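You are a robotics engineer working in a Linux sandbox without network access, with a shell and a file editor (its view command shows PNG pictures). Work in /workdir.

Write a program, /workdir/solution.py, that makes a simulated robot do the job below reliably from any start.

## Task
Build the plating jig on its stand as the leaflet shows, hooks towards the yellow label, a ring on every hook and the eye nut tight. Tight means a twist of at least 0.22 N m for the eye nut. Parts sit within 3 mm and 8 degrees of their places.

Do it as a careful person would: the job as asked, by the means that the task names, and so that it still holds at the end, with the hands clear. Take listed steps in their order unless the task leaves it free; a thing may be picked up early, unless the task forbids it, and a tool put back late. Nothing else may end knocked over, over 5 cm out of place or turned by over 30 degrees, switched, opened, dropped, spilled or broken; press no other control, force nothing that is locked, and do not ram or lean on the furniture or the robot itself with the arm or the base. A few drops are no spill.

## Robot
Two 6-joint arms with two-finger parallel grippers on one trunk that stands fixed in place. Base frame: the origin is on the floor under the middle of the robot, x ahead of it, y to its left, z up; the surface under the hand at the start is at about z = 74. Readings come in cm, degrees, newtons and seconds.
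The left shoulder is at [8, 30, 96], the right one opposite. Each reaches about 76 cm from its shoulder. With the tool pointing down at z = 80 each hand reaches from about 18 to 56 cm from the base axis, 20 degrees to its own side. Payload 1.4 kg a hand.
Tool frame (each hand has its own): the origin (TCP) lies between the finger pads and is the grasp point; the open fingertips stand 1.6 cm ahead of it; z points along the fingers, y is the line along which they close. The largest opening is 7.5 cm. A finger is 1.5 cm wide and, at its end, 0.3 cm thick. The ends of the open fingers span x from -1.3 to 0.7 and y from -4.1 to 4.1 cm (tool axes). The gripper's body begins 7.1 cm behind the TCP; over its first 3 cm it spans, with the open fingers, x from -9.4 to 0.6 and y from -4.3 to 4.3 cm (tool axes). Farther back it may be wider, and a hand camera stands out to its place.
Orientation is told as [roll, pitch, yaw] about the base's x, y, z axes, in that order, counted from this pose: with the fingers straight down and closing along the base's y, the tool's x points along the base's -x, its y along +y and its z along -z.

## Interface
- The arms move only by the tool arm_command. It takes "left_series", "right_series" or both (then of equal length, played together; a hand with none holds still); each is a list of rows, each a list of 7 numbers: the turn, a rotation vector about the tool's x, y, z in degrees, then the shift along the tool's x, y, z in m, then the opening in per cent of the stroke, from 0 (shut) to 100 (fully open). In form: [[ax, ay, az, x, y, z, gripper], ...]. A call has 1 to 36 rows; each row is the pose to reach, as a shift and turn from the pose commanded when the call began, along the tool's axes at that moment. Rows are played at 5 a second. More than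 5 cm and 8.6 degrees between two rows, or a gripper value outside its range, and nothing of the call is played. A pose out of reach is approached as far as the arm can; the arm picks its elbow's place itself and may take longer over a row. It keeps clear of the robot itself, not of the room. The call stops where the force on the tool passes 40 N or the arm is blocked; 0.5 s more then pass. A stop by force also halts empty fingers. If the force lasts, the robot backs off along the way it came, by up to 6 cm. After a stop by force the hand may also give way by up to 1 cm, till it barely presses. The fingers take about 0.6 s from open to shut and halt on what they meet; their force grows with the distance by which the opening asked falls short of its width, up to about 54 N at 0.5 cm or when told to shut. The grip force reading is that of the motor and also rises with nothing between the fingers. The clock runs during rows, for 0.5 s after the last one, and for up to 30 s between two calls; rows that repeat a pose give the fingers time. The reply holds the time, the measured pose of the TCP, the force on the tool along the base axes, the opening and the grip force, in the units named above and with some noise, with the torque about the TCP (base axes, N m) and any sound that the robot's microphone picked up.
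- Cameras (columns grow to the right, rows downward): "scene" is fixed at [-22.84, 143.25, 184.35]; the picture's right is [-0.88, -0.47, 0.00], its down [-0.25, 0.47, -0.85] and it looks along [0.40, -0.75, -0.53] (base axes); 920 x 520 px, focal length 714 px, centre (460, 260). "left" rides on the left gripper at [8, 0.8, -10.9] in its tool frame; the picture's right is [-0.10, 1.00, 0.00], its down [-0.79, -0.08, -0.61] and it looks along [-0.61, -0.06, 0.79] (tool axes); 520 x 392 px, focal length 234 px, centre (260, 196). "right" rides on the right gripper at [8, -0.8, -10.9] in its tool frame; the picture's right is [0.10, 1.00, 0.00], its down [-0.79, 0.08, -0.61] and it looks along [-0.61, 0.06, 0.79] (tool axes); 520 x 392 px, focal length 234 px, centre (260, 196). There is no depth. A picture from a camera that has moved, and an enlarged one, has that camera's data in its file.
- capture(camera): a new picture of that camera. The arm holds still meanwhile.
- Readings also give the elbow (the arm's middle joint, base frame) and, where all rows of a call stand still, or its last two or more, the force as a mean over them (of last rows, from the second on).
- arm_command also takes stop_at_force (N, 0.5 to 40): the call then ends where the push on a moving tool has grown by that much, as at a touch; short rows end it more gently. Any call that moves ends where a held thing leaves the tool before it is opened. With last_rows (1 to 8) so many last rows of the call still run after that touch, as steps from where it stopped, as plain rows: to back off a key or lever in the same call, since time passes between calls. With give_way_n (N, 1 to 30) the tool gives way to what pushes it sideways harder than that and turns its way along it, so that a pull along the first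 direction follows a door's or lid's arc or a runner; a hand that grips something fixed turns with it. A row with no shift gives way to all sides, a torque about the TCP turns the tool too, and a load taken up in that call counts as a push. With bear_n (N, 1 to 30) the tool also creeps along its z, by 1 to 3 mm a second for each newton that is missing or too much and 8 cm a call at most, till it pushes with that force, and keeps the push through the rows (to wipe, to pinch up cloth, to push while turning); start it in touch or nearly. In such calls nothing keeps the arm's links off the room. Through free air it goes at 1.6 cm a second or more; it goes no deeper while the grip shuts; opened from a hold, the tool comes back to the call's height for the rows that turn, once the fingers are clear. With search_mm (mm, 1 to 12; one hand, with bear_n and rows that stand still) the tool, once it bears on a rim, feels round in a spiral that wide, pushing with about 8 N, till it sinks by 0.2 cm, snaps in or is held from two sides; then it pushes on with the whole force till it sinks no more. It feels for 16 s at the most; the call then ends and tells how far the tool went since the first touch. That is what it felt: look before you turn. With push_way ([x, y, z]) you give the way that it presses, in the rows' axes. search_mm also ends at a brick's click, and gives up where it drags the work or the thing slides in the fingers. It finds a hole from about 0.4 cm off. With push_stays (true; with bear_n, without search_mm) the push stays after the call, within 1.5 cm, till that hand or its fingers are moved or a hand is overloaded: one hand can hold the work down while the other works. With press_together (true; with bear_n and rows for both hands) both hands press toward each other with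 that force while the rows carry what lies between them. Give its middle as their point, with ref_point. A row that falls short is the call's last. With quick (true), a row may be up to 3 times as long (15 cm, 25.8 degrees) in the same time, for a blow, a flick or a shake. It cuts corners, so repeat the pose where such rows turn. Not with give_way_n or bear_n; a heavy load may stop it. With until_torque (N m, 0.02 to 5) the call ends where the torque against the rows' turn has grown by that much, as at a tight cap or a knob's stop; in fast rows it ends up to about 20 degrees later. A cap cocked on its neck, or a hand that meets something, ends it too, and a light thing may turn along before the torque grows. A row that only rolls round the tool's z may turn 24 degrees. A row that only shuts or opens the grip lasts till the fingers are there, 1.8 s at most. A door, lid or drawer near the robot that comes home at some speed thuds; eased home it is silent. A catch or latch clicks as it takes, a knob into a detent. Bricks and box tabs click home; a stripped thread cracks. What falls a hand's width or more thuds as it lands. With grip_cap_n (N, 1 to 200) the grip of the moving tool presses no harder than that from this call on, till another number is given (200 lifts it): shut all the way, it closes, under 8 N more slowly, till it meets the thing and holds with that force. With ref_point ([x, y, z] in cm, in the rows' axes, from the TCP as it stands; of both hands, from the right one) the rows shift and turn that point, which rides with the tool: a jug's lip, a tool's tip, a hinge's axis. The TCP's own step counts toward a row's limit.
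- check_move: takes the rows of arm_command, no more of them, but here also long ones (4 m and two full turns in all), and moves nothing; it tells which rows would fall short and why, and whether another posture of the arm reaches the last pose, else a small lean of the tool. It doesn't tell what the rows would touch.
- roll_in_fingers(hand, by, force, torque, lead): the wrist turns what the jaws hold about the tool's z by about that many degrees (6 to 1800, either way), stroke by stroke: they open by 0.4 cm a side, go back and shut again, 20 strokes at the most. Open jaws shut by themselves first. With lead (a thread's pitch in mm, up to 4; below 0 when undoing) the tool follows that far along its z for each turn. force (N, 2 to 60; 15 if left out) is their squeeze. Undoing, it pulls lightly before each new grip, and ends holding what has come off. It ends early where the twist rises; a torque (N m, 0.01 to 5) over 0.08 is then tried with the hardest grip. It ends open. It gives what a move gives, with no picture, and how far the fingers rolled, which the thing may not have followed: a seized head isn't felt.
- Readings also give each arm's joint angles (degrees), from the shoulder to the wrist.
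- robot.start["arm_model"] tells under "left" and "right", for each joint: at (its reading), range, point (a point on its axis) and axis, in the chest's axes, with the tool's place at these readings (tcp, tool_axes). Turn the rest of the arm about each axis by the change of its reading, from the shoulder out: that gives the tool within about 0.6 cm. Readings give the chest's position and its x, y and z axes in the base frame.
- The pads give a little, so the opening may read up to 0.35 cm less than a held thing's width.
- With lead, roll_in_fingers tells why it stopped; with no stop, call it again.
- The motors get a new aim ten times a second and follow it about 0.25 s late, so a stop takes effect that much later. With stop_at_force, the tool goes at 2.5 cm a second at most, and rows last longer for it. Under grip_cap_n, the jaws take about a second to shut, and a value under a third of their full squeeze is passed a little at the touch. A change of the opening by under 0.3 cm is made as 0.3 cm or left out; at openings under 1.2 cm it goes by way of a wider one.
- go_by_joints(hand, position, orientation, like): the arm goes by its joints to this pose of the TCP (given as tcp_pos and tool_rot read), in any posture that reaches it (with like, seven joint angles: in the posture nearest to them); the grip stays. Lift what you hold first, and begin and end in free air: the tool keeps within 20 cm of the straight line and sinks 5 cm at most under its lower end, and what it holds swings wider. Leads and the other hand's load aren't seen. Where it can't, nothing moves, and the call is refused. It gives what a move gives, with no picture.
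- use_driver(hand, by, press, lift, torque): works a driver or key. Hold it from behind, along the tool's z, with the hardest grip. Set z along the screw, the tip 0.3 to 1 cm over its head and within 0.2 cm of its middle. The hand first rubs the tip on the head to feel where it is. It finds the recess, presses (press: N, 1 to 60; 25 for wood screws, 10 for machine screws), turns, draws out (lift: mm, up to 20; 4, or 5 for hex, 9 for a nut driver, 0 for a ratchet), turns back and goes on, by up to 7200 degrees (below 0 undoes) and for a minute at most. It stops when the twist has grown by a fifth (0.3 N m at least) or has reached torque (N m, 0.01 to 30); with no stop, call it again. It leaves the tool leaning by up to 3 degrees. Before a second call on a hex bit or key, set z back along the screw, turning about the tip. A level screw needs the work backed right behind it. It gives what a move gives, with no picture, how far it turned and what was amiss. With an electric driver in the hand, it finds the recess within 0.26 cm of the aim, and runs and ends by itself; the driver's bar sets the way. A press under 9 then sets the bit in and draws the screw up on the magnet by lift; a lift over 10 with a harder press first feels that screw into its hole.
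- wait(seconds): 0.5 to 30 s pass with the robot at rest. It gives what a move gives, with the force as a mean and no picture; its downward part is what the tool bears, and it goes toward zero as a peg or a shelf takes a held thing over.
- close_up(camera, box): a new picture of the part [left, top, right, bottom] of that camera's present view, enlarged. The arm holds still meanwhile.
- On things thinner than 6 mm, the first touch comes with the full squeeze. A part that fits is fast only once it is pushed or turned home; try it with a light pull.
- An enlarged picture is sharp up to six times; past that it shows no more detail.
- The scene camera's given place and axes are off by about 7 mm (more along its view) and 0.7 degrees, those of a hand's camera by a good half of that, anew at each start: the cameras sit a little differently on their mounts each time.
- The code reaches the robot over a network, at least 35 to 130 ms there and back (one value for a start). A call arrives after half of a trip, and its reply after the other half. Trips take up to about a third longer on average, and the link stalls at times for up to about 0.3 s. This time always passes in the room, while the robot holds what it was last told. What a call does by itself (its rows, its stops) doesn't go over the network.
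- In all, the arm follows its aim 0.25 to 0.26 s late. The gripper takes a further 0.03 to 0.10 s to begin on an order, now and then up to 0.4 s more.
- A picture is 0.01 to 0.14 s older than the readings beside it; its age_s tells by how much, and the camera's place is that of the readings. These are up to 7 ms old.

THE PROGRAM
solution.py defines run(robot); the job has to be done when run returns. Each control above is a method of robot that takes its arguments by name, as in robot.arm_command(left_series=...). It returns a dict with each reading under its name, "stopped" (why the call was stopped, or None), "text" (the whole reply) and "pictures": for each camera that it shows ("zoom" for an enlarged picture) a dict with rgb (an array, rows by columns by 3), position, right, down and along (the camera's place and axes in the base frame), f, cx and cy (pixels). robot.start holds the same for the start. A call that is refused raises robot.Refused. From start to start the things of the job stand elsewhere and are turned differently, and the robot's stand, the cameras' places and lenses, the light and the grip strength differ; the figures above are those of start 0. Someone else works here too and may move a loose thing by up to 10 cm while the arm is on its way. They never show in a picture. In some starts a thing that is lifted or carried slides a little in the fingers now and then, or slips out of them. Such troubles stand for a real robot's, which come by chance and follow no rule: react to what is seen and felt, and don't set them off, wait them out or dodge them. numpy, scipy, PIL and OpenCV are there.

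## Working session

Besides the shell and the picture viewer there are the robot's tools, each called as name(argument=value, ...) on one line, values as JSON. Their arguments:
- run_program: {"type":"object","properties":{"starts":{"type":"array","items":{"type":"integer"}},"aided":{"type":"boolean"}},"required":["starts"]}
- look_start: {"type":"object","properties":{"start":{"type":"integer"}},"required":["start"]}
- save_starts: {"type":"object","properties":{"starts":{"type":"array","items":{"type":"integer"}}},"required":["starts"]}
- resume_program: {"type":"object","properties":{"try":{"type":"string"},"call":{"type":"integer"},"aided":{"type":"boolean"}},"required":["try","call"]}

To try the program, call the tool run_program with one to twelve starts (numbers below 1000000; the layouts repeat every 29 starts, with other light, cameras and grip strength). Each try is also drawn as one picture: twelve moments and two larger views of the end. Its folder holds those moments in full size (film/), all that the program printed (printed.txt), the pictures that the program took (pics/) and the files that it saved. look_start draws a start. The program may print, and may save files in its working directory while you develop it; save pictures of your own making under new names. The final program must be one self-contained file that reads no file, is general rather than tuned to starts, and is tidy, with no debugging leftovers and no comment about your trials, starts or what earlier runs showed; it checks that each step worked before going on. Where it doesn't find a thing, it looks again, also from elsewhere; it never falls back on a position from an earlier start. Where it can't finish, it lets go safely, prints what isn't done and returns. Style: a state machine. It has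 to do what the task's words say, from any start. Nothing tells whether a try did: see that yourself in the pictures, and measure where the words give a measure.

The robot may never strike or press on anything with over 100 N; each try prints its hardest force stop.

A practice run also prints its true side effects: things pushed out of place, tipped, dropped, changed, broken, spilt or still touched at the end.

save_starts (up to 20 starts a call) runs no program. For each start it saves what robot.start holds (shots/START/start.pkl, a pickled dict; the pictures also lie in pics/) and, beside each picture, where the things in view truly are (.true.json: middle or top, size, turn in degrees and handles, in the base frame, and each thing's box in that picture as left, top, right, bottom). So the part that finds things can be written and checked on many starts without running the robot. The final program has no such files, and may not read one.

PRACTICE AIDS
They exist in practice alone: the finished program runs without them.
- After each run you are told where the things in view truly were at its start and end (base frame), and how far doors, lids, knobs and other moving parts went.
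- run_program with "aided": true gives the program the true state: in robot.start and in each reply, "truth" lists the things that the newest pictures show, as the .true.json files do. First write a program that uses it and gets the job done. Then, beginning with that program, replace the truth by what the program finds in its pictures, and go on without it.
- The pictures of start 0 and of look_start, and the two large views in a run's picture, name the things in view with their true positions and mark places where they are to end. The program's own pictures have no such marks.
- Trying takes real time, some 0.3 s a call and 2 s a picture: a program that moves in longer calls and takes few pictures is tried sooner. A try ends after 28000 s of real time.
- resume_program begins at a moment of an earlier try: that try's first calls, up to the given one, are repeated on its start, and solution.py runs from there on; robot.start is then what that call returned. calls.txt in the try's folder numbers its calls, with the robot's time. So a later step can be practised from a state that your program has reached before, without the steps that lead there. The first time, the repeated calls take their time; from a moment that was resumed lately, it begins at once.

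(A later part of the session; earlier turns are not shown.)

```bash
cd /workdir; cat src/a_head.py src/b_shapes.py
```

```text
"""Builds the plating jig: tubes, hook bars, rings, washer and eye nut, in the leaflet's order.

One Kalman filter holds the arms' calibration, the cameras' mounts and the pose of every thing; it is fed by
fitting the things' outlines to pictures. A sampling planner picks hand, grasp and path for each part, and a
state machine takes each part from "find" to "check". Lengths are in cm, angles in degrees unless noted.
"""
import itertools
import math
from collections import Counter, namedtuple
from functools import lru_cache

import cv2
import numpy as np
from scipy.optimize import least_squares, linear_sum_assignment
from scipy.spatial import ConvexHull
from scipy.spatial.distance import cdist
from scipy.spatial.transform import Rotation

TABLE = 74.0
SIDES = {"left": 1.0, "right": -1.0}
RANDOM = np.random.default_rng(0)


class Trouble(Exception):
    """A step did not work out; the state machine decides what comes next."""


class Slip(Trouble):
    """A held part has left the fingers."""


# ---------------------------------------------------------------- poses

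def unit(v):
    v = np.asarray(v, float)
    return v / (np.linalg.norm(v, axis=-1, keepdims=True) + 1e-12)


def rotation(vector):
    """Rotation matrix of a rotation vector in radians."""
    return cv2.Rodrigues(np.asarray(vector, float))[0]


def rotation_vector(R):
    axis = np.array([R[2, 1] - R[1, 2], R[0, 2] - R[2, 0], R[1, 0] - R[0, 1]]) / 2
    sine, cosine = np.linalg.norm(axis), (np.trace(R) - 1) / 2
    if sine < 1e-6:
        return axis if cosine > 0 else cv2.Rodrigues(np.ascontiguousarray(R))[0].ravel()
    return axis * math.atan2(sine, cosine) / sine


def turn(axis, degrees):
    """Pose (or stack of poses) turned about the x, y or z axis."""
    a = np.radians(np.asarray(degrees, float))
    T = np.zeros(a.shape + (4, 4))
    k = "xyz".index(axis)
    i, j = (k + 1) % 3, (k + 2) % 3
    T[..., k, k] = T[..., 3, 3] = 1
    T[..., i, i] = T[..., j, j] = np.cos(a)
    T[..., j, i] = np.sin(a)
    T[..., i, j] = -np.sin(a)
    return T


def shift(x=0.0, y=0.0, z=0.0):
    """Pose (or stack of poses) shifted from the origin."""
    p = np.stack(np.broadcast_arrays(x, y, z), -1)
    T = np.tile(np.eye(4), p.shape[:-1] + (1, 1))
    T[..., :3, 3] = p
    return T


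def pose(R, p):
    T = np.eye(4)
    T[:3, :3], T[:3, 3] = R, p
    return T


def inverse(T):
    return np.linalg.inv(T)


def carry(T, points):
    """Points of a frame, seen from its parent."""
    return np.asarray(points, float) @ np.swapaxes(T[..., :3, :3], -1, -2) + (
        T[:3, 3] if T.ndim == 2 else T[..., None, :3, 3])


def nudge(step):
    """Pose of a small step: three shifts and a rotation vector in radians."""
    return pose(rotation(step[3:]), step[:3])


def step_of(T):
    return np.r_[T[:3, 3], rotation_vector(T[:3, :3])]


def apart(A, B):
    """Distance and angle between two poses."""
    step = step_of(inverse(A) @ B)
    return np.linalg.norm(step[:3]), math.degrees(np.linalg.norm(step[3:]))


def spread(*sigmas):
    """Covariance of a pose from standard deviations: (shift, angle) or three shifts and three angles."""
    s = np.repeat(np.array(sigmas, float), 6 // len(sigmas))
    return np.diag(np.r_[s[:3], np.radians(s[3:])] ** 2)


def ramp(x, low, high):
    return np.clip((x - low) / (high - low), 0, 1)


def azimuth_of(v):
    return math.degrees(math.atan2(v[1], v[0]))


def bearing(sight):
    """Azimuth of a line of sight, and how steeply it looks down."""
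    return azimuth_of(sight), -math.degrees(math.asin(unit(sight)[2]))


DOWN = turn("y", 180)


def pointing(azimuth, pitch, roll=0.0):
    """Tool orientation: fingers raised by pitch from straight down, towards the azimuth."""
    return turn("z", azimuth) @ turn("y", -np.asarray(pitch)) @ DOWN @ turn("z", roll)


# ---------------------------------------------------------------- the arms' kinematics

LIMITS = np.array([[-148, 173], [-88, 118], [2, 175], [-88, 88], [2, 178], [-118, 118]], float)
USABLE = LIMITS + np.array([[1.5, -1.5], [1.5, -1.5], [25, -1.5], [1.5, -1.5], [8, -8], [1.5, -1.5]])
UPPER_ARM, FOREARM, FOREARM_RISE, WRIST, HAND, HAND_OFFSET, SHOULDER = 26.4, 24.5, 6.0, 7.4, 16.63, 4.4, 2.0
JOINT_AXES = (2, 1, 1, 1, 0, 2)


def links(sign, q):
    """Frames of the six joints and of the tool, from the arm's base; sign is 1 on the left."""
    q = np.asarray(q, float)
    base = turn("z", -sign * q[..., 0])
    shoulder = base @ shift(SHOULDER) @ turn("y", q[..., 1])
    elbow = shoulder @ shift(z=UPPER_ARM) @ turn("y", q[..., 2] - 90)
    wrist = elbow @ shift(FOREARM, 0, FOREARM_RISE) @ turn("y", q[..., 3] - 90)
    swing = wrist @ shift(z=-WRIST) @ turn("x", sign * (q[..., 4] - 90))
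    roll = swing @ turn("z", sign * q[..., 5])
    return base, shoulder, elbow, wrist, swing, roll, roll @ shift(-HAND_OFFSET, 0, -HAND) @ DOWN


def moments(sign, q, weights):
    """Joint torques in N m that hold up some weights: each a link's number, a point on it, and newtons."""
    frames, torques = links(sign, q), np.zeros(np.shape(q))
    for link, point, newtons in weights:
        place = (frames[link] @ [*point, 1])[..., :3]
        for k, T in enumerate(frames[:min(link + 1, 6)]):
            torques[..., k] += np.cross(T[..., :3, JOINT_AXES[k]], place - T[..., :3, 3])[..., 2] * newtons / 100
    return torques * [-sign, 1, 1, 1, sign, sign]


def joints_for(sign, T):
    """Joint angles for tool poses in the arm's base, and how many degrees each has to spare."""
    R = T[..., :3, :3]
    V = T[..., :3, 3] - R @ [HAND_OFFSET, 0, HAND]
    azimuth = np.degrees(np.arctan2(V[..., 1], V[..., 0]))
    level = turn("z", -azimuth)[..., :3, :3] @ R
    pitch = np.arctan2(-level[..., 0, 2], -level[..., 2, 2])
    swing = np.degrees(np.arcsin(np.clip(level[..., 1, 2], -1, 1)))
    out = np.hypot(V[..., 0], V[..., 1]) - SHOULDER + WRIST * np.sin(pitch)
    up = V[..., 2] + WRIST * np.cos(pitch)
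    fore = math.hypot(FOREARM, FOREARM_RISE)
    cosine = (out ** 2 + up ** 2 - UPPER_ARM ** 2 - fore ** 2) / (2 * UPPER_ARM * fore)
    bend = np.arccos(np.clip(cosine, -1, 1))
    shoulder = np.degrees(np.arctan2(out, up) - np.arctan2(fore * np.sin(bend), UPPER_ARM + fore * np.cos(bend)))
    elbow = np.degrees(bend + math.atan2(FOREARM_RISE, FOREARM))
    wrist = (np.degrees(pitch) - shoulder - elbow) % 360 - 180
    rest = (turn("x", -swing) @ turn("y", -np.degrees(pitch)))[..., :3, :3] @ level @ DOWN[:3, :3]
    roll = np.degrees(np.arctan2(rest[..., 1, 0], rest[..., 0, 0]))
    q = np.stack([-sign * azimuth, shoulder, elbow, wrist, 90 + sign * swing, sign * roll], -1)
    spare = np.minimum(q - LIMITS[:, 0], LIMITS[:, 1] - q)
    spare[..., 2] = np.minimum(spare[..., 2], (np.degrees(bend) - 14) / 2 - 100 * np.maximum(cosine - 1, 0))
    spare[..., 4] -= 8
    return q, spare


# ---------------------------------------------------------------- shapes of the things

def block(xs, ys, zs):
    return np.array([[x, y, z] for x in xs for y in ys for z in zs], float)


def circle(radius, count, z=0.0):
    a = np.arange(count) * 2 * math.pi / count
    return np.c_[radius * np.cos(a), radius * np.sin(a), np.full(count, z)]


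def drum(radius, low, high, count=32):
    return np.vstack([circle(radius, count, low), circle(radius, count, high)])


def upright_circle(radius, z=0.0):
    return circle(radius, 48)[:, [2, 0, 1]] + [0, 0, z]


def rounded_triangle(side, radius):
    """Centre line of a triangle in the y-z plane, apex up, about its centroid."""
    points = []
    for corner in (90, 210, 330):
        centre = side / math.sqrt(3) * np.array([math.cos(math.radians(corner)), math.sin(math.radians(corner))])
        arc = np.radians(corner + np.linspace(-60, 60, 5))
        points += list(centre + radius * np.c_[np.cos(arc), np.sin(arc)])
        ahead = np.array([math.cos(math.radians(corner + 150)), math.sin(math.radians(corner + 150))])
        points += list(points[-1] + np.arange(1, 12)[:, None] / 12 * side * ahead)
    return np.c_[np.zeros(len(points)), points]


class Shape:
    """Painted convex pieces and at most one closed wire.

    slim is half the width of its thinnest telling part; rough is how far its outline may be misjudged.
    """

    def __init__(self, pieces=(), wire=None, slim=0.5, rough=0.02):
        self.pieces, self.wire, self.slim, self.rough = pieces, wire, slim, rough
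        self.paints = np.array([paint for _, paint in pieces] + ([wire[2]] if wire else []))
        self.planes, self.first = np.zeros((0, 4)), []
        self.ends, self.faces, self.owner = np.zeros((0, 2, 3)), np.zeros((0, 2, 4)), np.zeros(0, int)
        for index, (points, _) in enumerate(pieces):
            hull = ConvexHull(points)
            self.first.append(len(self.planes))
            self.planes = np.vstack([self.planes, np.unique(hull.equations.round(5) + 0.0, axis=0)])
            creases = [(np.delete(corners, k), [face, other])
                       for face, (corners, others) in enumerate(zip(hull.simplices, hull.neighbors))
                       for k, other in enumerate(others)
                       if other > face and hull.equations[face, :3] @ hull.equations[other, :3] < 0.9999]
            self.ends = np.vstack([self.ends, [points[corners] for corners, _ in creases]])
            self.faces = np.vstack([self.faces, [hull.equations[pair] for _, pair in creases]])
            self.owner = np.r_[self.owner, [index] * len(creases)]
        self.boxes = np.array([[points.min(0), points.max(0)] for points, _ in pieces]
                              + ([[wire[0].min(0) - wire[1], wire[0].max(0) + wire[1]]] if wire else []))
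        self.corners = block(*np.array([self.boxes[:, 0].min(0), self.boxes[:, 1].max(0)]).T)
        self.middle = self.corners.mean(0)
        self.radius = np.linalg.norm(self.corners[0] - self.middle)

    def depths(self, eye, rays):
        """How far along each ray each part is met; infinite for a miss."""
        found = []
        if self.first:
            slope = rays @ self.planes[:, :3].T
            t = -(self.planes[:, :3] @ eye + self.planes[:, 3]) / np.where(np.abs(slope) < 1e-9, 1e-9, slope)
            enter = np.maximum.reduceat(np.where(slope < 0, t, -np.inf), self.first, 1)
            leave = np.minimum.reduceat(np.where(slope >= 0, t, np.inf), self.first, 1)
            found.append(np.where((enter < leave) & (enter > 0), enter, np.inf))
        if self.wire:
            line, length = self.wire[0] - eye, np.linalg.norm(rays, axis=1, keepdims=True)
            along = rays / length @ line.T
            hit = ((line ** 2).sum(1) - along ** 2 < self.wire[1] ** 2) & (along > 0)
            found.append(np.where(hit, along, np.inf).min(1, keepdims=True) / length)
        return np.hstack(found)

    def distance(self, points):
        """Distance of points from the shape, never overstated; negative inside."""
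        beyond = np.maximum(self.boxes[:, 0] - points[:, None], points[:, None] - self.boxes[:, 1])
        distance = np.linalg.norm(np.maximum(beyond, 0), axis=2) + np.minimum(beyond.max(2), 0)
        if self.first:
            faces = np.maximum.reduceat(points @ self.planes[:, :3].T + self.planes[:, 3], self.first, 1)
            distance[:, :len(self.first)] = np.maximum(distance[:, :len(self.first)], faces)
        if self.wire:
            distance[:, -1] = cdist(points, self.wire[0]).min(1) - self.wire[1]
        return distance.min(1)

    def rim(self, eye):
        """The outline as seen from the eye: its segments, their outward directions and their parts.

        Glossy green shows no colour at a grazing angle; wood is told by the edges of its top.
        """
        grazing = 0.14 * (self.paints[self.owner] == "green") * np.linalg.norm(eye - self.ends.mean(1), axis=1)
        facing = self.faces[..., :3] @ eye + self.faces[..., 3] > grazing[:, None] * (self.faces[..., 2] > 0.9)
        top_of_wood = (self.faces[..., 2] > 0.9).any(1) & facing.any(1)
        on_rim = np.where(self.paints[self.owner] == "wood", top_of_wood, facing[:, 0] != facing[:, 1])
        ends, outward, owner = self.ends[on_rim], self.faces[on_rim, :, :3].sum(1), self.owner[on_rim]
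        if self.wire:
            line = np.stack([self.wire[0], np.roll(self.wire[0], 1, 0)], 1)
            across = unit(np.cross(line[:, 1] - line[:, 0], line[:, 0] - eye))
            for side in (across, -across):
                ends = np.vstack([ends, line + self.wire[1] * side[:, None]])
                outward, owner = np.vstack([outward, side]), np.r_[owner, [len(self.first)] * len(line)]
        return ends, outward, owner


PLATE_TOP, POST_TOP, STUD_FOOT, STUD_TOP = 1.6, 24.0, 24.4, 26.2
TUBE_LENGTH, HUB_HEIGHT, WASHER_HEIGHT, EYE_CENTRE = 6.0, 1.6, 0.5, 3.55
HOOK_PLACES = (-12.0, -4.0, 4.0, 12.0)
HOOK_PROFILE = ((-0.5, 1.04), (-1.59, 1.04), (-2.18, 0.42), (-2.88, 0.42), (-3.68, 1.28))
DIP_X, DIP_Z = -2.53, 0.42
SLOT_PITCH, ROW_PITCH, RACK_FLOOR, RACK_TOP = 4.2, 7.8, 0.94, 2.1


def bar_pieces():
    section = [(x * a, 0.74 + z * b) for x, z in ((0.52, 0.54), (0.45, 0.61)) for a in (1, -1) for b in (1, -1)]
    hub = [block((-half, half), (-half, half), zs) for half, zs in ((1.38, (0.09, 1.53)), (1.2, (0, HUB_HEIGHT)))]
    pieces = [(np.vstack(hub), "green")]
    pieces += [(np.array([(x, sign * y, z) for x, z in section for y in (1.4, 13.0)]), "green") for sign in (1, -1)]
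    for place in HOOK_PLACES:
        for stretch in zip(HOOK_PROFILE, HOOK_PROFILE[1:]):
            corners = [(x, place + y, z - down) for x, z in stretch for y in (-0.28, 0.28) for down in (0, 0.27)]
            pieces.append((np.array(corners), "mirror"))
    return pieces


def rack_pieces():
    pieces = [(block((-8.47, 8.47), (-11.97, 11.97), (0, RACK_FLOOR)), "wood")]
    for slot in (np.arange(4) - 1.5) * SLOT_PITCH:
        pieces += [(block((slot + side * 0.32, slot + side * 0.84), (-11.2, 11.2), (RACK_FLOOR, RACK_TOP)), "wood")
                   for side in (1, -1)]
    return pieces


@lru_cache(maxsize=None)
def hand_shape(opening):
    """Fingers and gripper body in the tool's frame."""
    pieces = [(block((-9.4, 0.6), (-4.5, 4.5), (-9.0, -7.1)), "gripper"),
              (drum(3.0, -19.0, -9.0, 8) - [HAND_OFFSET, 0, 0], "gripper")]
    stations = ((1.6, -0.55, 0.0, 0.22), (-1.5, -3.3, 0.0, 0.72), (-5.7, -7.0, 0.35, 2.7))
    for sign in (1, -1):
        for pair, paint in ((stations[:2], "finger"), (stations[1:], "gripper")):
            pieces.append((np.array([(x, sign * (opening / 2 + y), z) for z, back, inner, outer in pair
                                     for x in (back, 0.62) for y in (inner, outer)]), paint))
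        pieces.append((block((-9.4, 0.62), sign * (opening / 2 + np.array([0.35, 2.7])), (-7.1, -5.7)), "gripper"))
    return Shape(pieces, slim=0.6)


SHAPES = {
    "stand": Shape([(block((-6, 6), (-8.5, 8.5), (0, PLATE_TOP)), "grey"),
                    (np.vstack([block((-0.6, 0.6), (-0.6, 0.6), (PLATE_TOP, POST_TOP)),
                                block((-0.4, 0.4), (-0.4, 0.4), (STUD_FOOT,))]), "copper"),
                    (np.vstack([drum(0.36, STUD_FOOT, STUD_TOP - 0.2, 16), circle(0.31, 16, STUD_TOP)]), "copper")],
                   slim=0.6),
    "rack": Shape(rack_pieces(), slim=0.2, rough=0.04),
    "leaflet": Shape([(carry(turn("y", 30), block((0, 0.2), (-21, 21), (0, 30.7))), "paper")], slim=3.0, rough=0.3),
    "tube": Shape([(drum(1.4, -TUBE_LENGTH / 2, TUBE_LENGTH / 2), "yellow")], slim=1.0),
    "bar": Shape(bar_pieces(), slim=0.5),
    "washer": Shape([(drum(1.4, -WASHER_HEIGHT / 2, WASHER_HEIGHT / 2), "copper")], slim=0.4),
    "nut": Shape([(drum(1.2, 0, 1.4), "copper")]
                 + [(block((-0.25, 0.25), (0.58 * sign, 1.12 * sign), (1.4, 2.4)), "copper") for sign in (1, -1)],
                 wire=(upright_circle(1.35, EYE_CENTRE), 0.35, "copper"), slim=0.35),
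    "large ring": Shape(wire=(upright_circle(2.16), 0.245, "steel"), slim=0.2, rough=0.03),
    "triangle ring": Shape(wire=(rounded_triangle(3.0, 0.65), 0.205, "steel"), slim=0.2, rough=0.03),
    "small ring": Shape(wire=(upright_circle(1.5), 0.2, "brass"), slim=0.2, rough=0.03),
}
STACK_KINDS = ("tube", "bar", "washer", "nut")
RING_KINDS = ("large ring", "triangle ring", "small ring")
RING_SLOTS = [(kind, shift((slot - 1.5) * SLOT_PITCH, (1 - row) * ROW_PITCH, RACK_FLOOR - SHAPES[kind].corners[0, 2]))
              for row, kind in enumerate(RING_KINDS) for slot in range(4)]
LINK_SHAPES = {1: Shape([(block((-3, 3), (-3.3, 3.3), (-3, UPPER_ARM + 3)), "robot")]),
               2: Shape([(block((-3, FOREARM + 3), (-3.3, 3.3), (0, FOREARM_RISE + 3)), "robot")]),
               3: Shape([(block((-3, 7), (-3.3, 3.3), (-WRIST - 3, 3)), "robot")])}
POST = Shape(SHAPES["stand"].pieces[1:])
JIG = Shape([(block((-6, 2.5), (-14.5, 14.5), (0, 25.5)), "unknown")])
CAMERA = Shape([(block((7, 10.5), (-2.5, 2.5), (-13.6, -10.2)), "robot"),
                (block((0, 7), (-1, 1), (-13, -11)), "robot")])
TRUNK = Shape([(block((-20, 12), (-47, 47), (-22, -9)), "robot"), (block((-20, 10), (-47, 47), (-9, -4)), "robot"),
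               (block((-20, -4), (-6, 6), (-4, 70)), "robot")])
FOG = Shape([(block((0, 60), (-70, 70), (0, 27)), "unknown")])
MIST = Shape([(block((18, 100), (-70, 110), (0, 7)), "unknown")])


@lru_cache(maxsize=None)
def hand_balls(sign):
    """Balls that fill the shut hand, in the tool's frame: centre, radius, extra room wanted, and way of opening."""
    rows = ((1.45, (-0.45, 0.45), 0.12, 0.17, 0), (0.7, (-1.1, -0.35, 0.38), 0.18, 0.22, 0),
            (-0.3, (-1.9, -0.8, 0.3), 0.27, 0.3, 0), (-1.5, (-2.9, -1.3, 0.25), 0.37, 0.4, 0.1),
            (-3.0, (-4.0, -2.0, -0.1), 0.8, 0.7, 0.1), (-4.7, (-5.2, -2.8, -0.4), 1.25, 1.0, 0.2),
            (-6.4, (-8.2, -5.4, -2.8, -0.5), 1.5, 1.2, 0.2))
    balls = [(x, side * y, z, radius, room, side) for z, xs, y, radius, room in rows for x in xs for side in (1, -1)]
    balls += [(x, y, -8.05, 1.1, 0.2, 0) for x in (-8.5, -5.8, -3.0, -0.4) for y in (-3.5, -1.75, 0, 1.75, 3.5)]
    balls += [(-HAND_OFFSET, 0, -11.5, 3.3, 0.5, 0), (-HAND_OFFSET, 0, -HAND, 3.8, 0.8, 0), (2, 0, -12, 0.9, 0.3, 0),
              (5, 0, -12, 0.9, 0.3, 0), (8.8, 0.8 * sign, -11.9, 1.7, 0.2, 0)]
    return np.array(balls)


ARM_BALLS = {1: np.array([(0, 0, z, 4.2, 1.0) for z in (14, 20, UPPER_ARM)]),
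             2: np.array([(x, 0, FOREARM_RISE, 3.8, 1.0) for x in (4, 9, 14, 19, FOREARM)]),
             3: np.array([(4, 0, -WRIST, 3.3, 1.0)])}


@lru_cache(maxsize=None)
def load_balls(kind):
    """Balls that fill a carried thing, in its own frame."""
    if kind == "bar":
        balls = [(0, y, 0.75, 0.7) for y in np.linspace(-12.4, 12.4, 19)] + [(0, 0, 0.8, 0.8)]
        balls += [(x, y, 0.7, 0.65) for y in HOOK_PLACES for x in (-1.8, -3.1)]
    elif kind == "tube":
        balls = [(0, 0, z, 1.4) for z in (-1.6, 0, 1.6)]
    elif kind == "nut":
        balls = [(0, 0, 1.2, 1.2), (0, 0, EYE_CENTRE, 1.7)]
    elif kind == "washer":
        balls = [(*point, 0.25) for point in circle(1.15, 8)]
    else:
        balls = [(*point, SHAPES[kind].wire[1]) for point in SHAPES[kind].wire[0][::3]]
    return np.c_[balls, np.zeros((len(balls), 2))]
```

```bash
cd /workdir; cat src/d_hand.py src/f_plan.py
```

```text
# ---------------------------------------------------------------- moving an arm

STROKE, GAPE, LET_GO = 7.5, 2.0, 1.3
FULL_SQUEEZE, LOOSE_SQUEEZE = 200, 10
PLAY = np.array([0.2, 0.03, 0.05, 0.06, 0.08, 0.18])
SOFTNESS = np.array([0.75, 0.8, 0.75, 5.4, 5.4, 5.4])
FRICTION = np.array([0.62, 0.27, 0.56, 0.81, 0.77, 0.94])
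FRICTION_PER_TORQUE = np.array([0, 0.156, 0.11, 0.62, 1.3, 0])
OWN_WEIGHTS = ((2, (0, 0, 0), 7.0), (3, (0, 0, 0), 15.0), (6, (-HAND_OFFSET, 0, -10), 5.0))
LOAD_WEIGHTS = {"bar": 1.66, "nut": 0.6}
RUN_UP = np.array([0.5, 0.7, 0.8, 0.8, 0.7, 0.8])


def pose_from_reading(position, angles):
    roll, pitch, yaw = angles
    return shift(*position) @ turn("z", yaw) @ turn("y", pitch) @ turn("x", roll) @ DOWN


def camera_from_picture(picture):
    u, _, v = np.linalg.svd(np.array([picture["right"], picture["down"], picture["along"]]).T)
    return pose(u @ v, picture["position"])


def between(A, B, spacing=1.0):
    """Poses on the straight way from A to B, A left out."""
    distance, angle = apart(A, B)
    step, count = step_of(inverse(A) @ B), int(max(distance, angle / 3) / spacing) + 1
    return np.array([A @ nudge(step * k / count) for k in range(1, count + 1)])


class Hand:
    """One arm. Its soft joints trail their aims by sag and friction, so the aims lead by as much.

    For each joint a local bias and the friction's scale are learnt as the arm moves.
    """

    def __init__(self, robot, belief, side):
        start = robot.start
        self.robot, self.belief, self.side, self.sign = robot, belief, side, SIDES[side]
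        self.origin = shift(*start["chest position"]) @ shift(6, 30 * self.sign)
        read = pose_from_reading(start[side + "_tcp_pos"], start[side + "_tool_rot"])
        self.reading = joints_for(self.sign, inverse(self.origin) @ read)[0]
        self.joints = self.goal = self.aim = self.reading
        self.heading = np.zeros(6)
        self.lag, self.lag_doubt = np.tile([0.0, 1.0], (6, 1)), np.tile(np.diag([0.15, 0.12]) ** 2, (6, 1, 1))
        camera = camera_from_picture(start["pictures"][side])
        self.mount = pose((inverse(read) @ camera)[:3, :3], (8.01, 0.784 * self.sign, -10.93))
        self.picture_shift = shift(*(read @ self.mount - camera)[:3, 3])
        self.base = Frame(belief, None, self.origin, spread(0.8, 1.0))
        self.linkage = Linkage(belief, self.base, self.sign, self.joints)
        self.tool = Frame(belief, self.linkage, np.eye(4), self.wobble())
        self.camera = Frame(belief, self.tool, self.mount, spread(0.4, 0.5))
        self.opening = self.width = STROKE
        self.cast, self.wood_seen = np.zeros(3), 0
        self.load = self.hold = self.partner = None
        self.reply, self.adrift, self.first_picture = start, False, start["pictures"][side]

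    def wobble(self):
        """Covariance of the part of the tool's pose error that changes with every move."""
        T = self.linkage.world()
        effect = np.kron(np.eye(2), T[:3, :3].T) @ self.linkage.own_effect(T[:3, 3])
        return effect @ effect.T * math.radians(0.16) ** 2 + spread(0.09, 0.15)

    def pose(self):
        return self.tool.world()

    def frames(self, joints):
        """World frames of the links and of the tool at these joint angles."""
        frames = [self.base.T @ link for link in links(self.sign, joints + self.linkage.offsets)]
        return frames[:-1] + [frames[-1] @ self.tool.T]

    def solve(self, T):
        """Joint angles that truly bring the tool to T, and the degrees by which the tool could still turn."""
        joints, spare = joints_for(self.sign, inverse(self.base.T) @ T @ inverse(self.tool.T))
        joints = joints - self.linkage.offsets
        spare = np.minimum(spare, np.minimum(joints - USABLE[:, 0], USABLE[:, 1] - joints))
        spare[..., [3, 5]] *= np.abs(np.sin(np.radians(joints[..., [4]])))
        return joints, spare.min(-1)

    def lean_to(self, T, start):
        """Joint angles for a pose just out of reach: the tool, or its load, gets to its place but leans a little."""
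        point = np.zeros(3) if self.load is None else self.load.T[:3, 3]

        def miss(joints):
            off = inverse(T) @ self.frames(joints)[-1]
            return np.r_[carry(off, point) - point, 3 * rotation_vector(off[:3, :3])]

        found = least_squares(miss, np.clip(start, *USABLE.T), bounds=USABLE.T, ftol=1e-3, max_nfev=25)
        if np.linalg.norm(found.fun[:3]) > 0.5 or np.linalg.norm(found.fun[3:]) > 3 * math.radians(15):
            raise Trouble("a pose is out of reach")
        return found.x

    def parts(self, joints=None):
        """Shapes and poses of the hand and the arm."""
        frames = self.frames(self.joints if joints is None else joints)
        return [(hand_shape(round(self.width, 1)), frames[-1])] + [(s, frames[k]) for k, s in LINK_SHAPES.items()]

    def bulk(self):
        """Generous balls round the arm, for the other one to keep out of: centres and radii."""
        frames = self.frames(self.joints)
        groups = [(frames[-1], np.array([(0, 0, -1, 5.0), (-4.4, 0, -7, 8.0), (-4.4, 0, -16, 4.5), (8, 0, -12, 3.0)])),
                  (frames[1], np.array([(0, 0, 0, 6.0), (0, 0, 7, 5.0)]))]
        groups += [(frames[k], balls) for k, balls in ARM_BALLS.items()]
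        return np.vstack([np.c_[carry(T, balls[:, :3]), balls[:, 3] + 2.0] for T, balls in groups])

    def take_pose(self, read):
        reading = joints_for(self.sign, inverse(self.origin) @ read)[0]
        moved = np.linalg.norm(reading - self.reading)
        self.joints, self.reading = np.clip(self.joints, reading - PLAY, reading + PLAY), reading
        self.linkage.read(self.joints)
        if moved > 0.25:
            self.belief.fade(self.tool, math.exp(-moved / 25) * (1 - 0.15 * min(moved / 2, 1)), self.wobble())

    def take(self, reply):
        self.reply, self.width = reply, reply[self.side + "_grip_width"]
        self.take_pose(pose_from_reading(reply[self.side + "_tcp_pos"], reply[self.side + "_tool_rot"]))

    def picture(self, box=None):
        reply = self.robot.capture(camera=self.side) if box is None else self.robot.close_up(camera=self.side, box=box)
        picture = reply["pictures"][self.side if box is None else "zoom"]
        self.take_pose(self.picture_shift @ camera_from_picture(picture) @ inverse(self.mount))
        return View(picture, self.camera, self.cast)

    def order(self, control, **arguments):
        """Calls the robot; a stop makes the measured poses the aims of both arms. Says whether there was none."""
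        try:
            reply = getattr(self.robot, control)(**arguments)
        except self.robot.Refused as refusal:
            raise Trouble(f"a move was refused: {refusal}") from refusal
        for hand in (self, self.partner):
            hand.take(reply)
            if reply["stopped"]:
                hand.lose_aim()
        return not reply["stopped"]

    def lose_aim(self):
        self.aim, self.heading, self.adrift = self.reading.copy(), np.zeros(6), True

    def play(self, aims, **options):
        """Plays joint aims as rows; says whether they all ran."""
        poses = list(links(self.sign, np.vstack([self.aim, aims]))[-1])
        rows = poses[:1]
        for T in poses[1:]:
            distance, angle = apart(rows[-1], T)
            rows += [T] if distance < 4.8 and angle < 8.2 else list(between(rows[-1], T, 2.5))
        ran = True
        for first in range(0, len(rows) - 1, 36):
            steps = [step_of(inverse(rows[first]) @ T) for T in rows[first + 1:first + 37]]
            series = [[*np.degrees(step[3:]).tolist(), *(step[:3] / 100).tolist(), self.opening / STROKE * 100]
                      for step in steps]
            ran = self.order("arm_command", **{self.side + "_series": series}, **options)
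            self.aim, fell_short = joints_for(self.sign, rows[first + len(steps)])[0], "out of reach" in self.reply["text"]
            self.adrift |= fell_short
            if not ran or fell_short and np.abs(self.aim - self.reading).max() > 3:
                self.lose_aim()
                ran = False
                break
        for hand in (self, self.partner):
            hand.check_load()
        return ran

    def anchor(self):
        """After a stop the commanded pose is known only roughly; this sets it to the present pose."""
        position, angles, joints = (self.reply[self.side + key] for key in ("_tcp_pos", "_tool_rot", "_joint angles"))
        try:
            if self.order("go_by_joints", hand=self.side, position=position, orientation=angles, like=joints):
                self.aim = joints_for(self.sign, inverse(self.origin) @ pose_from_reading(position, angles))[0]
        except Trouble as trouble:
            print(f"anchoring the {self.side} arm: {trouble}")
        self.adrift, self.heading = False, np.zeros(6)

    def check_load(self):
        left_the_tool = f"({self.side} hand): the held thing left" in (self.reply["stopped"] or "")
        if self.load is not None and (self.width < 0.08 or left_the_tool):
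            thing, self.load = self.load, None
            thing.lose(thing.world())
            self.grip(self.hold.width + LET_GO, 3)
            raise Slip(f"the {thing.kind} slipped out")

    def schedule(self, path, pace):
        """Joint goals, one a row, that start and end gently; pace 1 is about 17 cm a second."""
        path = np.vstack([np.linspace(a, b, int(np.abs(b - a).max() / 3) + 2)[:-1] for a, b in zip(path, path[1:])]
                         + [path[-1:]])
        tools = links(self.sign, path)[-1]
        spans = [max(d / 3.5, a / 6.5) for d, a in map(apart, tools, tools[1:])]
        clock = np.r_[0, np.cumsum(np.maximum(spans, np.abs(np.diff(path, axis=0)).max(1) / 7))]
        count = int(clock[-1] / pace + 2.3 * min(1.0, math.sqrt(clock[-1] / pace))) + 1
        speeds = np.minimum(np.minimum(np.arange(count) + 1, count - np.arange(count) - 0.4) / 3, 1)
        return np.array([np.interp(np.cumsum(speeds) / speeds.sum() * clock[-1], clock, q) for q in path.T]).T

    def steer(self, goals, free=True, press=0.0, **options):
        """Plays joint goals, pressing down with so many newtons. Only free moves teach the lags."""
        weight, centre = (0.0, np.zeros(3)) if self.load is None else (
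            LOAD_WEIGHTS.get(self.load.kind, 0.2), self.load.T[:3, 3])
        own, extra = (moments(self.sign, goals, each) for each in (OWN_WEIGHTS, [(6, centre, weight - press)]))
        sags, bands = SOFTNESS * (extra + 0.04 * own), FRICTION + FRICTION_PER_TORQUE * np.abs(own + extra)
        self.goal, before, keep = goals[-1], self.joints, math.exp(-np.linalg.norm(goals[-1] - self.joints) / 30)
        self.lag[:, 0] *= keep
        self.lag_doubt = self.lag_doubt * np.outer([keep, 1], [keep, 1]) + np.diag([0.15 ** 2 * (1 - keep ** 2), 1e-5])
        aims, turned_at = [], before
        for goal, sag, band in zip(goals, sags, bands):
            moving = np.abs(goal - turned_at) > 0.1
            self.heading = np.where(moving, np.sign(goal - turned_at), self.heading)
            turned_at = np.where(moving, goal, turned_at)
            aims.append(goal + sag + self.lag[:, 0] + self.heading * band * self.lag[:, 1])
        ran = self.play(np.clip(aims + aims[-1:], LIMITS[:, 0] + 0.5, LIMITS[:, 1] - 0.5), **options)
        slid = np.minimum(np.abs(self.joints - before), np.abs(goals[-1] - goals[-5:][0]) / 0.7) > RUN_UP
        for k in np.flatnonzero(slid) if ran and free else []:
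            self.learn_lag(k, np.array([1, self.heading[k] * bands[-1, k]]), self.aim[k] - self.joints[k] - sags[-1, k])
        return ran

    def learn_lag(self, joint, row, lag):
        doubt = self.lag_doubt[joint]
        gain = doubt @ row / (row @ doubt @ row + 0.18 ** 2)
        self.lag[joint] += gain * np.clip(lag - row @ self.lag[joint], -0.6, 0.6)
        doubt -= np.outer(gain, row @ doubt)

    def follow(self, path, pace=1.0, free=True, **options):
        if self.adrift:
            self.anchor()
        return self.steer(self.schedule(np.vstack([self.joints, path]), pace), free, **options)

    def path_through(self, poses):
        path, spare = self.solve(np.asarray(poses))
        for k in np.flatnonzero(spare < 0):
            path[k] = self.lean_to(poses[k], path[k - 1] if k else self.joints)
        return path

    def trace(self, poses, pace=0.5, free=True, **options):
        return self.follow(self.path_through(poses), pace, free, **options)

    def line(self, T, pace=0.5, free=True, **options):
        return self.trace(between(self.pose(), T), pace, free, **options)

    def miss(self, T):
        return self.pose()[:3, 3] - T[:3, 3]

    def settle(self, T, away, tolerances, attempts=2):
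        """While T is missed, backs off and comes again with every joint sliding, so that the lags repeat."""
        for attempt in range(attempts):
            if np.linalg.norm(self.miss(T) / tolerances) < 1 + 0.25 * attempt:
                return
            goal, back = self.path_through([T, shift(*away) @ T])
            back -= goal
            back = np.where(np.abs(back) > RUN_UP, back, np.copysign(RUN_UP, back + 0.1))
            self.steer(goal + np.array([0.7, 1, 1, 1, 0.7, 0.4, 0.15, 0, 0])[:, None] * back, free=False)
            self.lag[:, 0] += 0.7 * np.clip(goal - self.joints, -0.6, 0.6)

    def stir_round(self, T, radius, press):
        """Presses down at T while circling and wagging, so that the load finds its way in."""
        phase = np.arange(14) * math.pi / 3.5
        size = radius * np.minimum(np.arange(14) + 1, 14 - np.arange(14)).clip(0, 3) / 3
        centre = shift(*self.load.world()[:3, 3])
        wag = centre @ turn("z", 8 * size * np.sin(0.6 * phase)) @ inverse(centre)
        poses = shift(size * np.cos(phase), size * np.sin(phase)) @ wag @ T
        self.steer(self.path_through([*poses, T]), free=False, press=press)

    def grip(self, opening, rows=2, squeeze=FULL_SQUEEZE):
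        self.opening = opening
        self.play([self.aim] * rows, grip_cap_n=squeeze)
        return self.width


# ---------------------------------------------------------------- grasps, places and plans

STAND_OFF, LIFT = 4.0, 3.0
WIDE_GAPE, NUT_PILOT = 5.4, 0.65
THREAD_LEAD, THREAD_TRAVEL = 0.16, 1120
NUT_SEAT = STUD_FOOT + WASHER_HEIGHT
Hold = namedtuple("Hold", "pose width cost lifts shallow", defaults=(True, False))
Plan = namedtuple("Plan", "hand thing grasp hold berth")
Swing = namedtuple("Swing", "hand pitch middle half flat")


def hold(point, azimuth, pitch, spot, width, cost=0.0, lifts=True, roll=0.0):
    """A grasp, in the thing's frame, that brings a spot (x, z) of the tool to the point."""
    return Hold(shift(*point) @ pointing(azimuth, pitch, roll) @ shift(-spot[0], 0, -spot[1]), width, cost, lifts)


def low_tip(pitch):
    """The spot of the fingertip that comes nearest to the table."""
    return 0.6 * np.clip(pitch / 30, -0.9, 1), 1.6


def bar_holds():
    """By the hub from the hooks' side, to build with; by the hub otherwise, to turn; by an arm or hook, to drag."""
< truncated lines 289-438 >
...ull(len(costs), 25.0), []
        failures = np.reshape([angles for each, angles in self.failures if each is hand], (-1, 6))
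        for tools, _ in stages:
            joints.append(np.zeros((len(costs), 6)))
            joints[-1][alive], left = hand.solve(tools[alive])
            spare[alive] = np.minimum(spare[alive], left)
            alive = alive[(spare[alive] > least_spare) & ((cdist(joints[-1][alive], failures) < 15).sum(1) < 2)]
        ease = 15 + 1.5 * np.sqrt(np.maximum(spare, 0) / 25) - costs
        alive = alive[np.argsort(-ease[alive] + RANDOM.uniform(0, 1, len(alive)))][:700]
        room = np.full(len(costs), 1.5)
        for (_, openings), angles in zip(stages, joints):
            if len(alive):
                found = self.bench.clearance(hand, angles[alive], openings[alive], left_out, alone=True)
                room[alive] = np.minimum(room[alive], found)
                alive = alive[room[alive] > least_room]
        score = np.full(len(costs), -np.inf)
        score[alive] = ease[alive] + 1.2 * np.log(room[alive])
        return score

    def picks(self, hand, thing, T, wanted=True, dragging=False):
        """For each hold, the score of the best way to take the thing at T, and that grasp."""
        holds = HOLDS[thing.kind]
        grasps = symmetries(thing.kind) @ np.array([hold.pose for hold in holds])[:, None]
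        tools = (shift(z=0.4 * thing.propped) @ T @ grasps).reshape(-1, 4, 4)
        apt = np.array([(hold.lifts or dragging) and (thing.parent is None or not hold.shallow) for hold in holds])
        costs = [hold.cost for hold in holds] + RANDOM.uniform(0, self.whim, len(holds))
        costs, widths = (np.repeat(each, grasps.shape[1])
                         for each in (np.where(apt & wanted, costs, np.inf), [hold.width for hold in holds]))
        stages = [(tools @ shift(z=-STAND_OFF * share), widths + GAPE) for share in (0, 0.5, 1)]
        stages += [(tools, widths + 0.7), (shift(z=0 if dragging else lift_for(thing)) @ tools, widths)]
        score = self.rate(hand, stages, costs, [thing]).reshape(len(holds), -1)
        return score.max(1), grasps[np.arange(len(holds)), score.argmax(1)]

    def places(self, hand, berth, holds, wanted=True, left_out=()):
        """For each hold, the score of the best way into the berth, and that goal."""
        goals = (berth.goals @ np.array([hold.pose for hold in holds])[:, None]).reshape(-1, 4, 4)
        widths = np.repeat([hold.width for hold in holds], len(berth.goals))
        costs = np.where(wanted, np.zeros(len(holds)), np.inf)[:, None] + berth.costs + np.zeros(len(berth.goals))
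        way = berth.base() @ berth.way
        last = way[-1] @ goals
        stages = [(last, widths + LET_GO)] + [(move @ goals, widths) for move in way[:-1]]
        stages.append((last @ shift(z=-STAND_OFF), widths + LET_GO))
        score = self.rate(hand, stages, costs.ravel(), left_out).reshape(len(holds), -1)
        return score.max(1), berth.goals[score.argmax(1)]

    def deliver(self, hand, berths):
        """The best of the berths for what a hand holds, and the goal there; None if it can reach none."""
        held = [hand.hold._replace(pose=inverse(hand.load.T))]
        options = [(*self.places(hand, berth, held), berth) for berth in berths]
        options = [(score[0], berth, goals[0]) for score, goals, berth in options if score[0] > 0]
        return max(options, key=lambda option: option[0])[1:] if options else None

    def later_picks(self, hand, thing, T, wanted=True):
        """The scores that the holds will have once the jig stands."""
        self.bench.foreseen = [(JIG, stand.world()) for stand in self.bench.all_of("stand")]
        scores = self.picks(hand, thing, T, wanted)[0]
        self.bench.foreseen = []
        return scores

    def hemmed_in(self, thing):
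        """Whether neither hand could lift the thing once the jig stands."""
        return not any(np.isfinite(self.later_picks(hand, thing, thing.world())).any() for hand in self.bench.hands)

    def clearing_plans(self, parts):
        """Plans that take a part off another on which it has fallen."""
        def overlap(lifted, other):
            balls, T = load_balls(lifted.kind), inverse(other.world()) @ shift(z=[0.8, 1.6, 2.4]) @ lifted.world()
            return max((balls[:, 3] - other.shape.distance(points)).max() for points in carry(T, balls[:, :3]))

        for upper, lower in itertools.permutations([part for part in parts if part.parent is None], 2):
            if upper.tries["moved"] < 3 and overlap(lower, upper) > max(overlap(upper, lower), 0.3):
                yield self.move(upper, lambda spot: 1)

    def ring_plans(self, rings, berths):
        """Plans, best first and None where there is none, that take one of the rings to a hook or on its way."""
        yield self.direct(rings, berths)
        yield from (self.fetch(ring, berths[0]) for ring in rings)

    def stack_plans(self, parts, berths):
        """Plans, best first and None where there is none, that lead to a part in the first of the post's berths.

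        Parts that the jig would hem in are used first, or are moved out, farthest first, before the next bar goes on.
        """
        kind, berth_for = berths[0].kind, {berth.kind: berth for berth in berths[::-1]}
        hemmed = [part for part in parts if part.kind in berth_for and part.tries["moved"] < 5 and self.hemmed_in(part)]
        first = self.direct([part for part in hemmed if part.kind == kind], berths[:1])
        for part in hemmed[::-1] if kind == "bar" else []:
            if first is None or part is not first.thing:
                yield self.relay(part, berth_for[part.kind]) or self.bring_near(part)
        yield first
        parts = [part for part in parts if part.kind == kind]
        yield self.direct(parts, berths[:1])
        yield from (self.relay(part, berths[0]) for part in parts)
        yield from (self.bring_near(part) for part in parts)

    def direct(self, things, berths):
        """A plan that takes one of the things to one of the berths and leaves good plans for the other berths."""
        holds = HOLDS[berths[0].kind]
        scores, plans = np.full((len(berths), max(len(things), len(berths))), -100.0), {}
        for hand in self.bench.hands if things else []:
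            picks = [self.picks(hand, thing, thing.world()) for thing in things]
            wanted = np.any([np.isfinite(score) for score, _ in picks], 0)
            for row, berth in enumerate(berths if wanted.any() else []):
                placing = self.places(hand, berth, holds, wanted, things if len(things) == 1 else ())[0]
                for column, (picking, grasps) in enumerate(picks):
                    best = np.argmax(picking + placing)
                    if picking[best] + placing[best] > scores[row, column]:
                        scores[row, column] = picking[best] + placing[best]
                        plans[row, column] = Plan(hand, things[column], grasps[best], holds[best], berth)
        pairs = [pair for pair in zip(*linear_sum_assignment(-scores)) if pair in plans]
        return plans[max(pairs, key=scores.__getitem__)] if pairs else None

    def fetch(self, thing, berth):
        """A plan that takes the thing with the best hold there is, whether or not that suits the berth."""
        options = [(*self.picks(hand, thing, thing.world()), hand) for hand in self.bench.hands]
        score, grasps, hand = max(options, key=lambda option: option[0].max())
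        best = score.argmax()
        return Plan(hand, thing, grasps[best], HOLDS[thing.kind][best], berth) if score[best] > 0 else None

    def handover(self, giver, berths):
        """Joint angles at which a hand best holds out its ring, and the plan of the hand that takes it."""
        bench, ring, taker = self.bench, giver.load, giver.partner
        holds = HOLDS[ring.kind]
        ends = np.array([self.places(taker, berth, holds, left_out=[ring])[0] for berth in berths])
        lows, highs = (32, -10, TABLE + 12, -30, 20, -100), (48, 10, TABLE + 30, 100, 100, 100)
        x, y, z, inward, pitch, roll = RANDOM.uniform(lows, highs, (600, 6)).T
        joints, spare = giver.solve(shift(x, y, z) @ pointing(-giver.sign * inward, pitch, roll))
        joints = joints[spare > 12]
        joints, options = joints[bench.clearance(giver, joints, loaded=True, alone=True) > 2.5], []
        for count, angles in enumerate(joints[:40]):
            bench.giver = giver.parts(angles) + [(CAMERA, giver.frames(angles)[-1])]
            onward = ends.max(0) if count < 25 and np.isfinite(ends).any() else np.zeros(len(holds))
            picking, grasps = self.picks(taker, ring, giver.frames(angles)[-1] @ ring.T, np.isfinite(onward))
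            best = np.argmax(picking + onward)
            plan = Plan(taker, ring, grasps[best], holds[best], berths[ends[:, best].argmax()])
            options += [(picking[best] + onward[best], angles, plan)] if picking[best] > 0 else []
            if len(options) >= 6:
                break
        bench.giver = []
        return max(options, key=lambda option: option[0])[1:] if options else None

    def swing(self, nut, flat):
        """The best way to swing a hand round the nut's eye, or None.

        A wide swing allows a quarter turn from any start; a flat one is short and begins flat on the eye.
        """
        eye, half, options = carry(nut.world(), (0, 0, EYE_CENTRE)), 20 if flat else 50, []
        for hand in self.bench.hands:
            middles = (azimuth_of(nut.world()[:, 0]) + np.array([95, -85]) - half if flat else
                       azimuth_of(eye - hand.origin[:3, 3]) + np.arange(-20, 21, 10))
            pitches, middles = (grid.ravel() for grid in np.meshgrid(np.arange(25, 86, 5), middles))
            tools = [shift(*eye) @ pointing(middles + aside, pitches) for aside in (half, 0, -half)]
            stages = [(T, np.full(len(T), WIDE_GAPE)) for T in tools + [tools[0] @ shift(z=-STAND_OFF)] * flat]
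            score = self.rate(hand, stages, np.abs(pitches - 55) / 50, [nut])
            options += [(score.max(), Swing(hand, pitches[score.argmax()], middles[score.argmax()], half, flat))]
        score, swing = max(options, key=lambda option: option[0])
        return swing if score > 0 else None

    def free_spots(self, thing, count, rest=None):
        """Resting poses with room round them, on the part of the table where the parts were seen.

        A bar that lies upside down can be turned only as far as on to its back.
        """
        overturned = thing.kind == "bar" and thing.world()[2, 2] < -0.5
        rest = resting(thing.kind, overturned)[-1] if rest is None else rest
        balls, edges = load_balls(thing.kind), self.bench.edges
        places = RANDOM.uniform([25, -35, -180], [65, 65, 180], (60 * count, 3))
        places = places[np.argsort(np.linalg.norm(places[:, :2] - thing.world()[:2, 3], axis=1)
                                   * RANDOM.uniform(0.3, 1, len(places)))]
        spots = shift(*places[:, :2].T, TABLE) @ turn("z", places[:, 2]) @ rest
        points = carry(spots, balls[:, :3])
        room = 4 - (points[..., :2] @ edges[:, :2].T + edges[:, 2]).max(2)
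        for shape, T in self.bench.solids(thing):
            room = np.minimum(room, shape.distance(carry(inverse(T), points).reshape(-1, 3)).reshape(room.shape))
        return spots[(room - balls[:, 3]).min(1) > 3.0][:count]

    def aside(self, hand):
        """A berth on the table for what a hand holds: in its resting pose if that can be, else as it is held."""
        thing, balls = hand.load, load_balls(hand.load.kind)
        tilted = pose(thing.world()[:3, :3], (0, 0, 0))
        as_held = shift(z=(balls[:, 3] - carry(tilted, balls[:, :3])[:, 2]).max()) @ tilted
        for rest in (None, as_held):
            for spot in self.free_spots(thing, 60, rest):
                berth = table_berth(thing.kind, spot)
                if self.deliver(hand, [berth]):
                    return berth
        return None

    def relay(self, thing, berth):
        """A plan that sets the thing down where a hand can then take it to the berth."""
        hands = self.bench.hands
        ends = [self.places(hand, berth, HOLDS[thing.kind], left_out=[thing])[0] for hand in hands]
        return self.move(thing, lambda spot: max((self.later_picks(hand, thing, spot, np.isfinite(end)) + end).max()
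                                                 for hand, end in zip(hands, ends)))

    def bring_near(self, thing):
        """A plan that sets the thing down where clearly more holds reach it, or else drags it nearer."""
        def holds_at(T):
            return sum(np.isfinite(self.later_picks(hand, thing, T)).sum() for hand in self.bench.hands)

        needed = holds_at(thing.world()) + 2
        return self.move(thing, lambda spot: holds_at(spot) - needed) or self.drag(thing)

    def move(self, thing, worth):
        """A plan that sets the thing down on a free spot whose worth is above zero."""
        holds, hands, options = HOLDS[thing.kind], self.bench.hands, []
        picks = [self.picks(hand, thing, thing.world()) for hand in hands]
        for spot in self.free_spots(thing, 150) if np.isfinite([score for score, _ in picks]).any() else []:
            onward, stop = worth(spot), table_berth(thing.kind, spot)
            for hand, (picking, grasps) in zip(hands, picks) if onward > 0 else []:
                total = picking + self.places(hand, stop, holds, np.isfinite(picking), [thing])[0]
                best = total.argmax()
                if total[best] > 0:
                    options.append((onward + total[best], Plan(hand, thing, grasps[best], holds[best], stop)))
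            if len(options) >= 6:
                break
        return max(options, key=lambda option: option[0])[1] if options else None

    def drag(self, thing):
        """A plan that pulls a far thing along the table towards the robot."""
        holds, T, balls = HOLDS[thing.kind], thing.world(), load_balls(thing.kind)
        for length, aside, hand in itertools.product((12, 7, 4), (0, 25, -25, 50, -50), self.bench.hands):
            picking, grasps = self.picks(hand, thing, T, dragging=True)
            pull = length * turn("z", azimuth_of(hand.origin[:3, 3] - T[:3, 3]) + aside)[:3, 0]
            stop = table_berth(thing.kind, shift(*pull) @ T, shift(*np.outer(-pull, [0.6, 0.3, 0])))
            swept = carry(stop.way @ stop.rest, balls[:, :3]).reshape(-1, 3)
            if min(shape.distance(carry(inverse(place), swept)).min() for shape, place in self.bench.solids(thing)) > 2:
                total = picking + self.places(hand, stop, holds, np.isfinite(picking), [thing])[0]
                if total.max() > 0:
                    return Plan(hand, thing, grasps[total.argmax()], holds[total.argmax()]._replace(lifts=False), stop)
        return None
```

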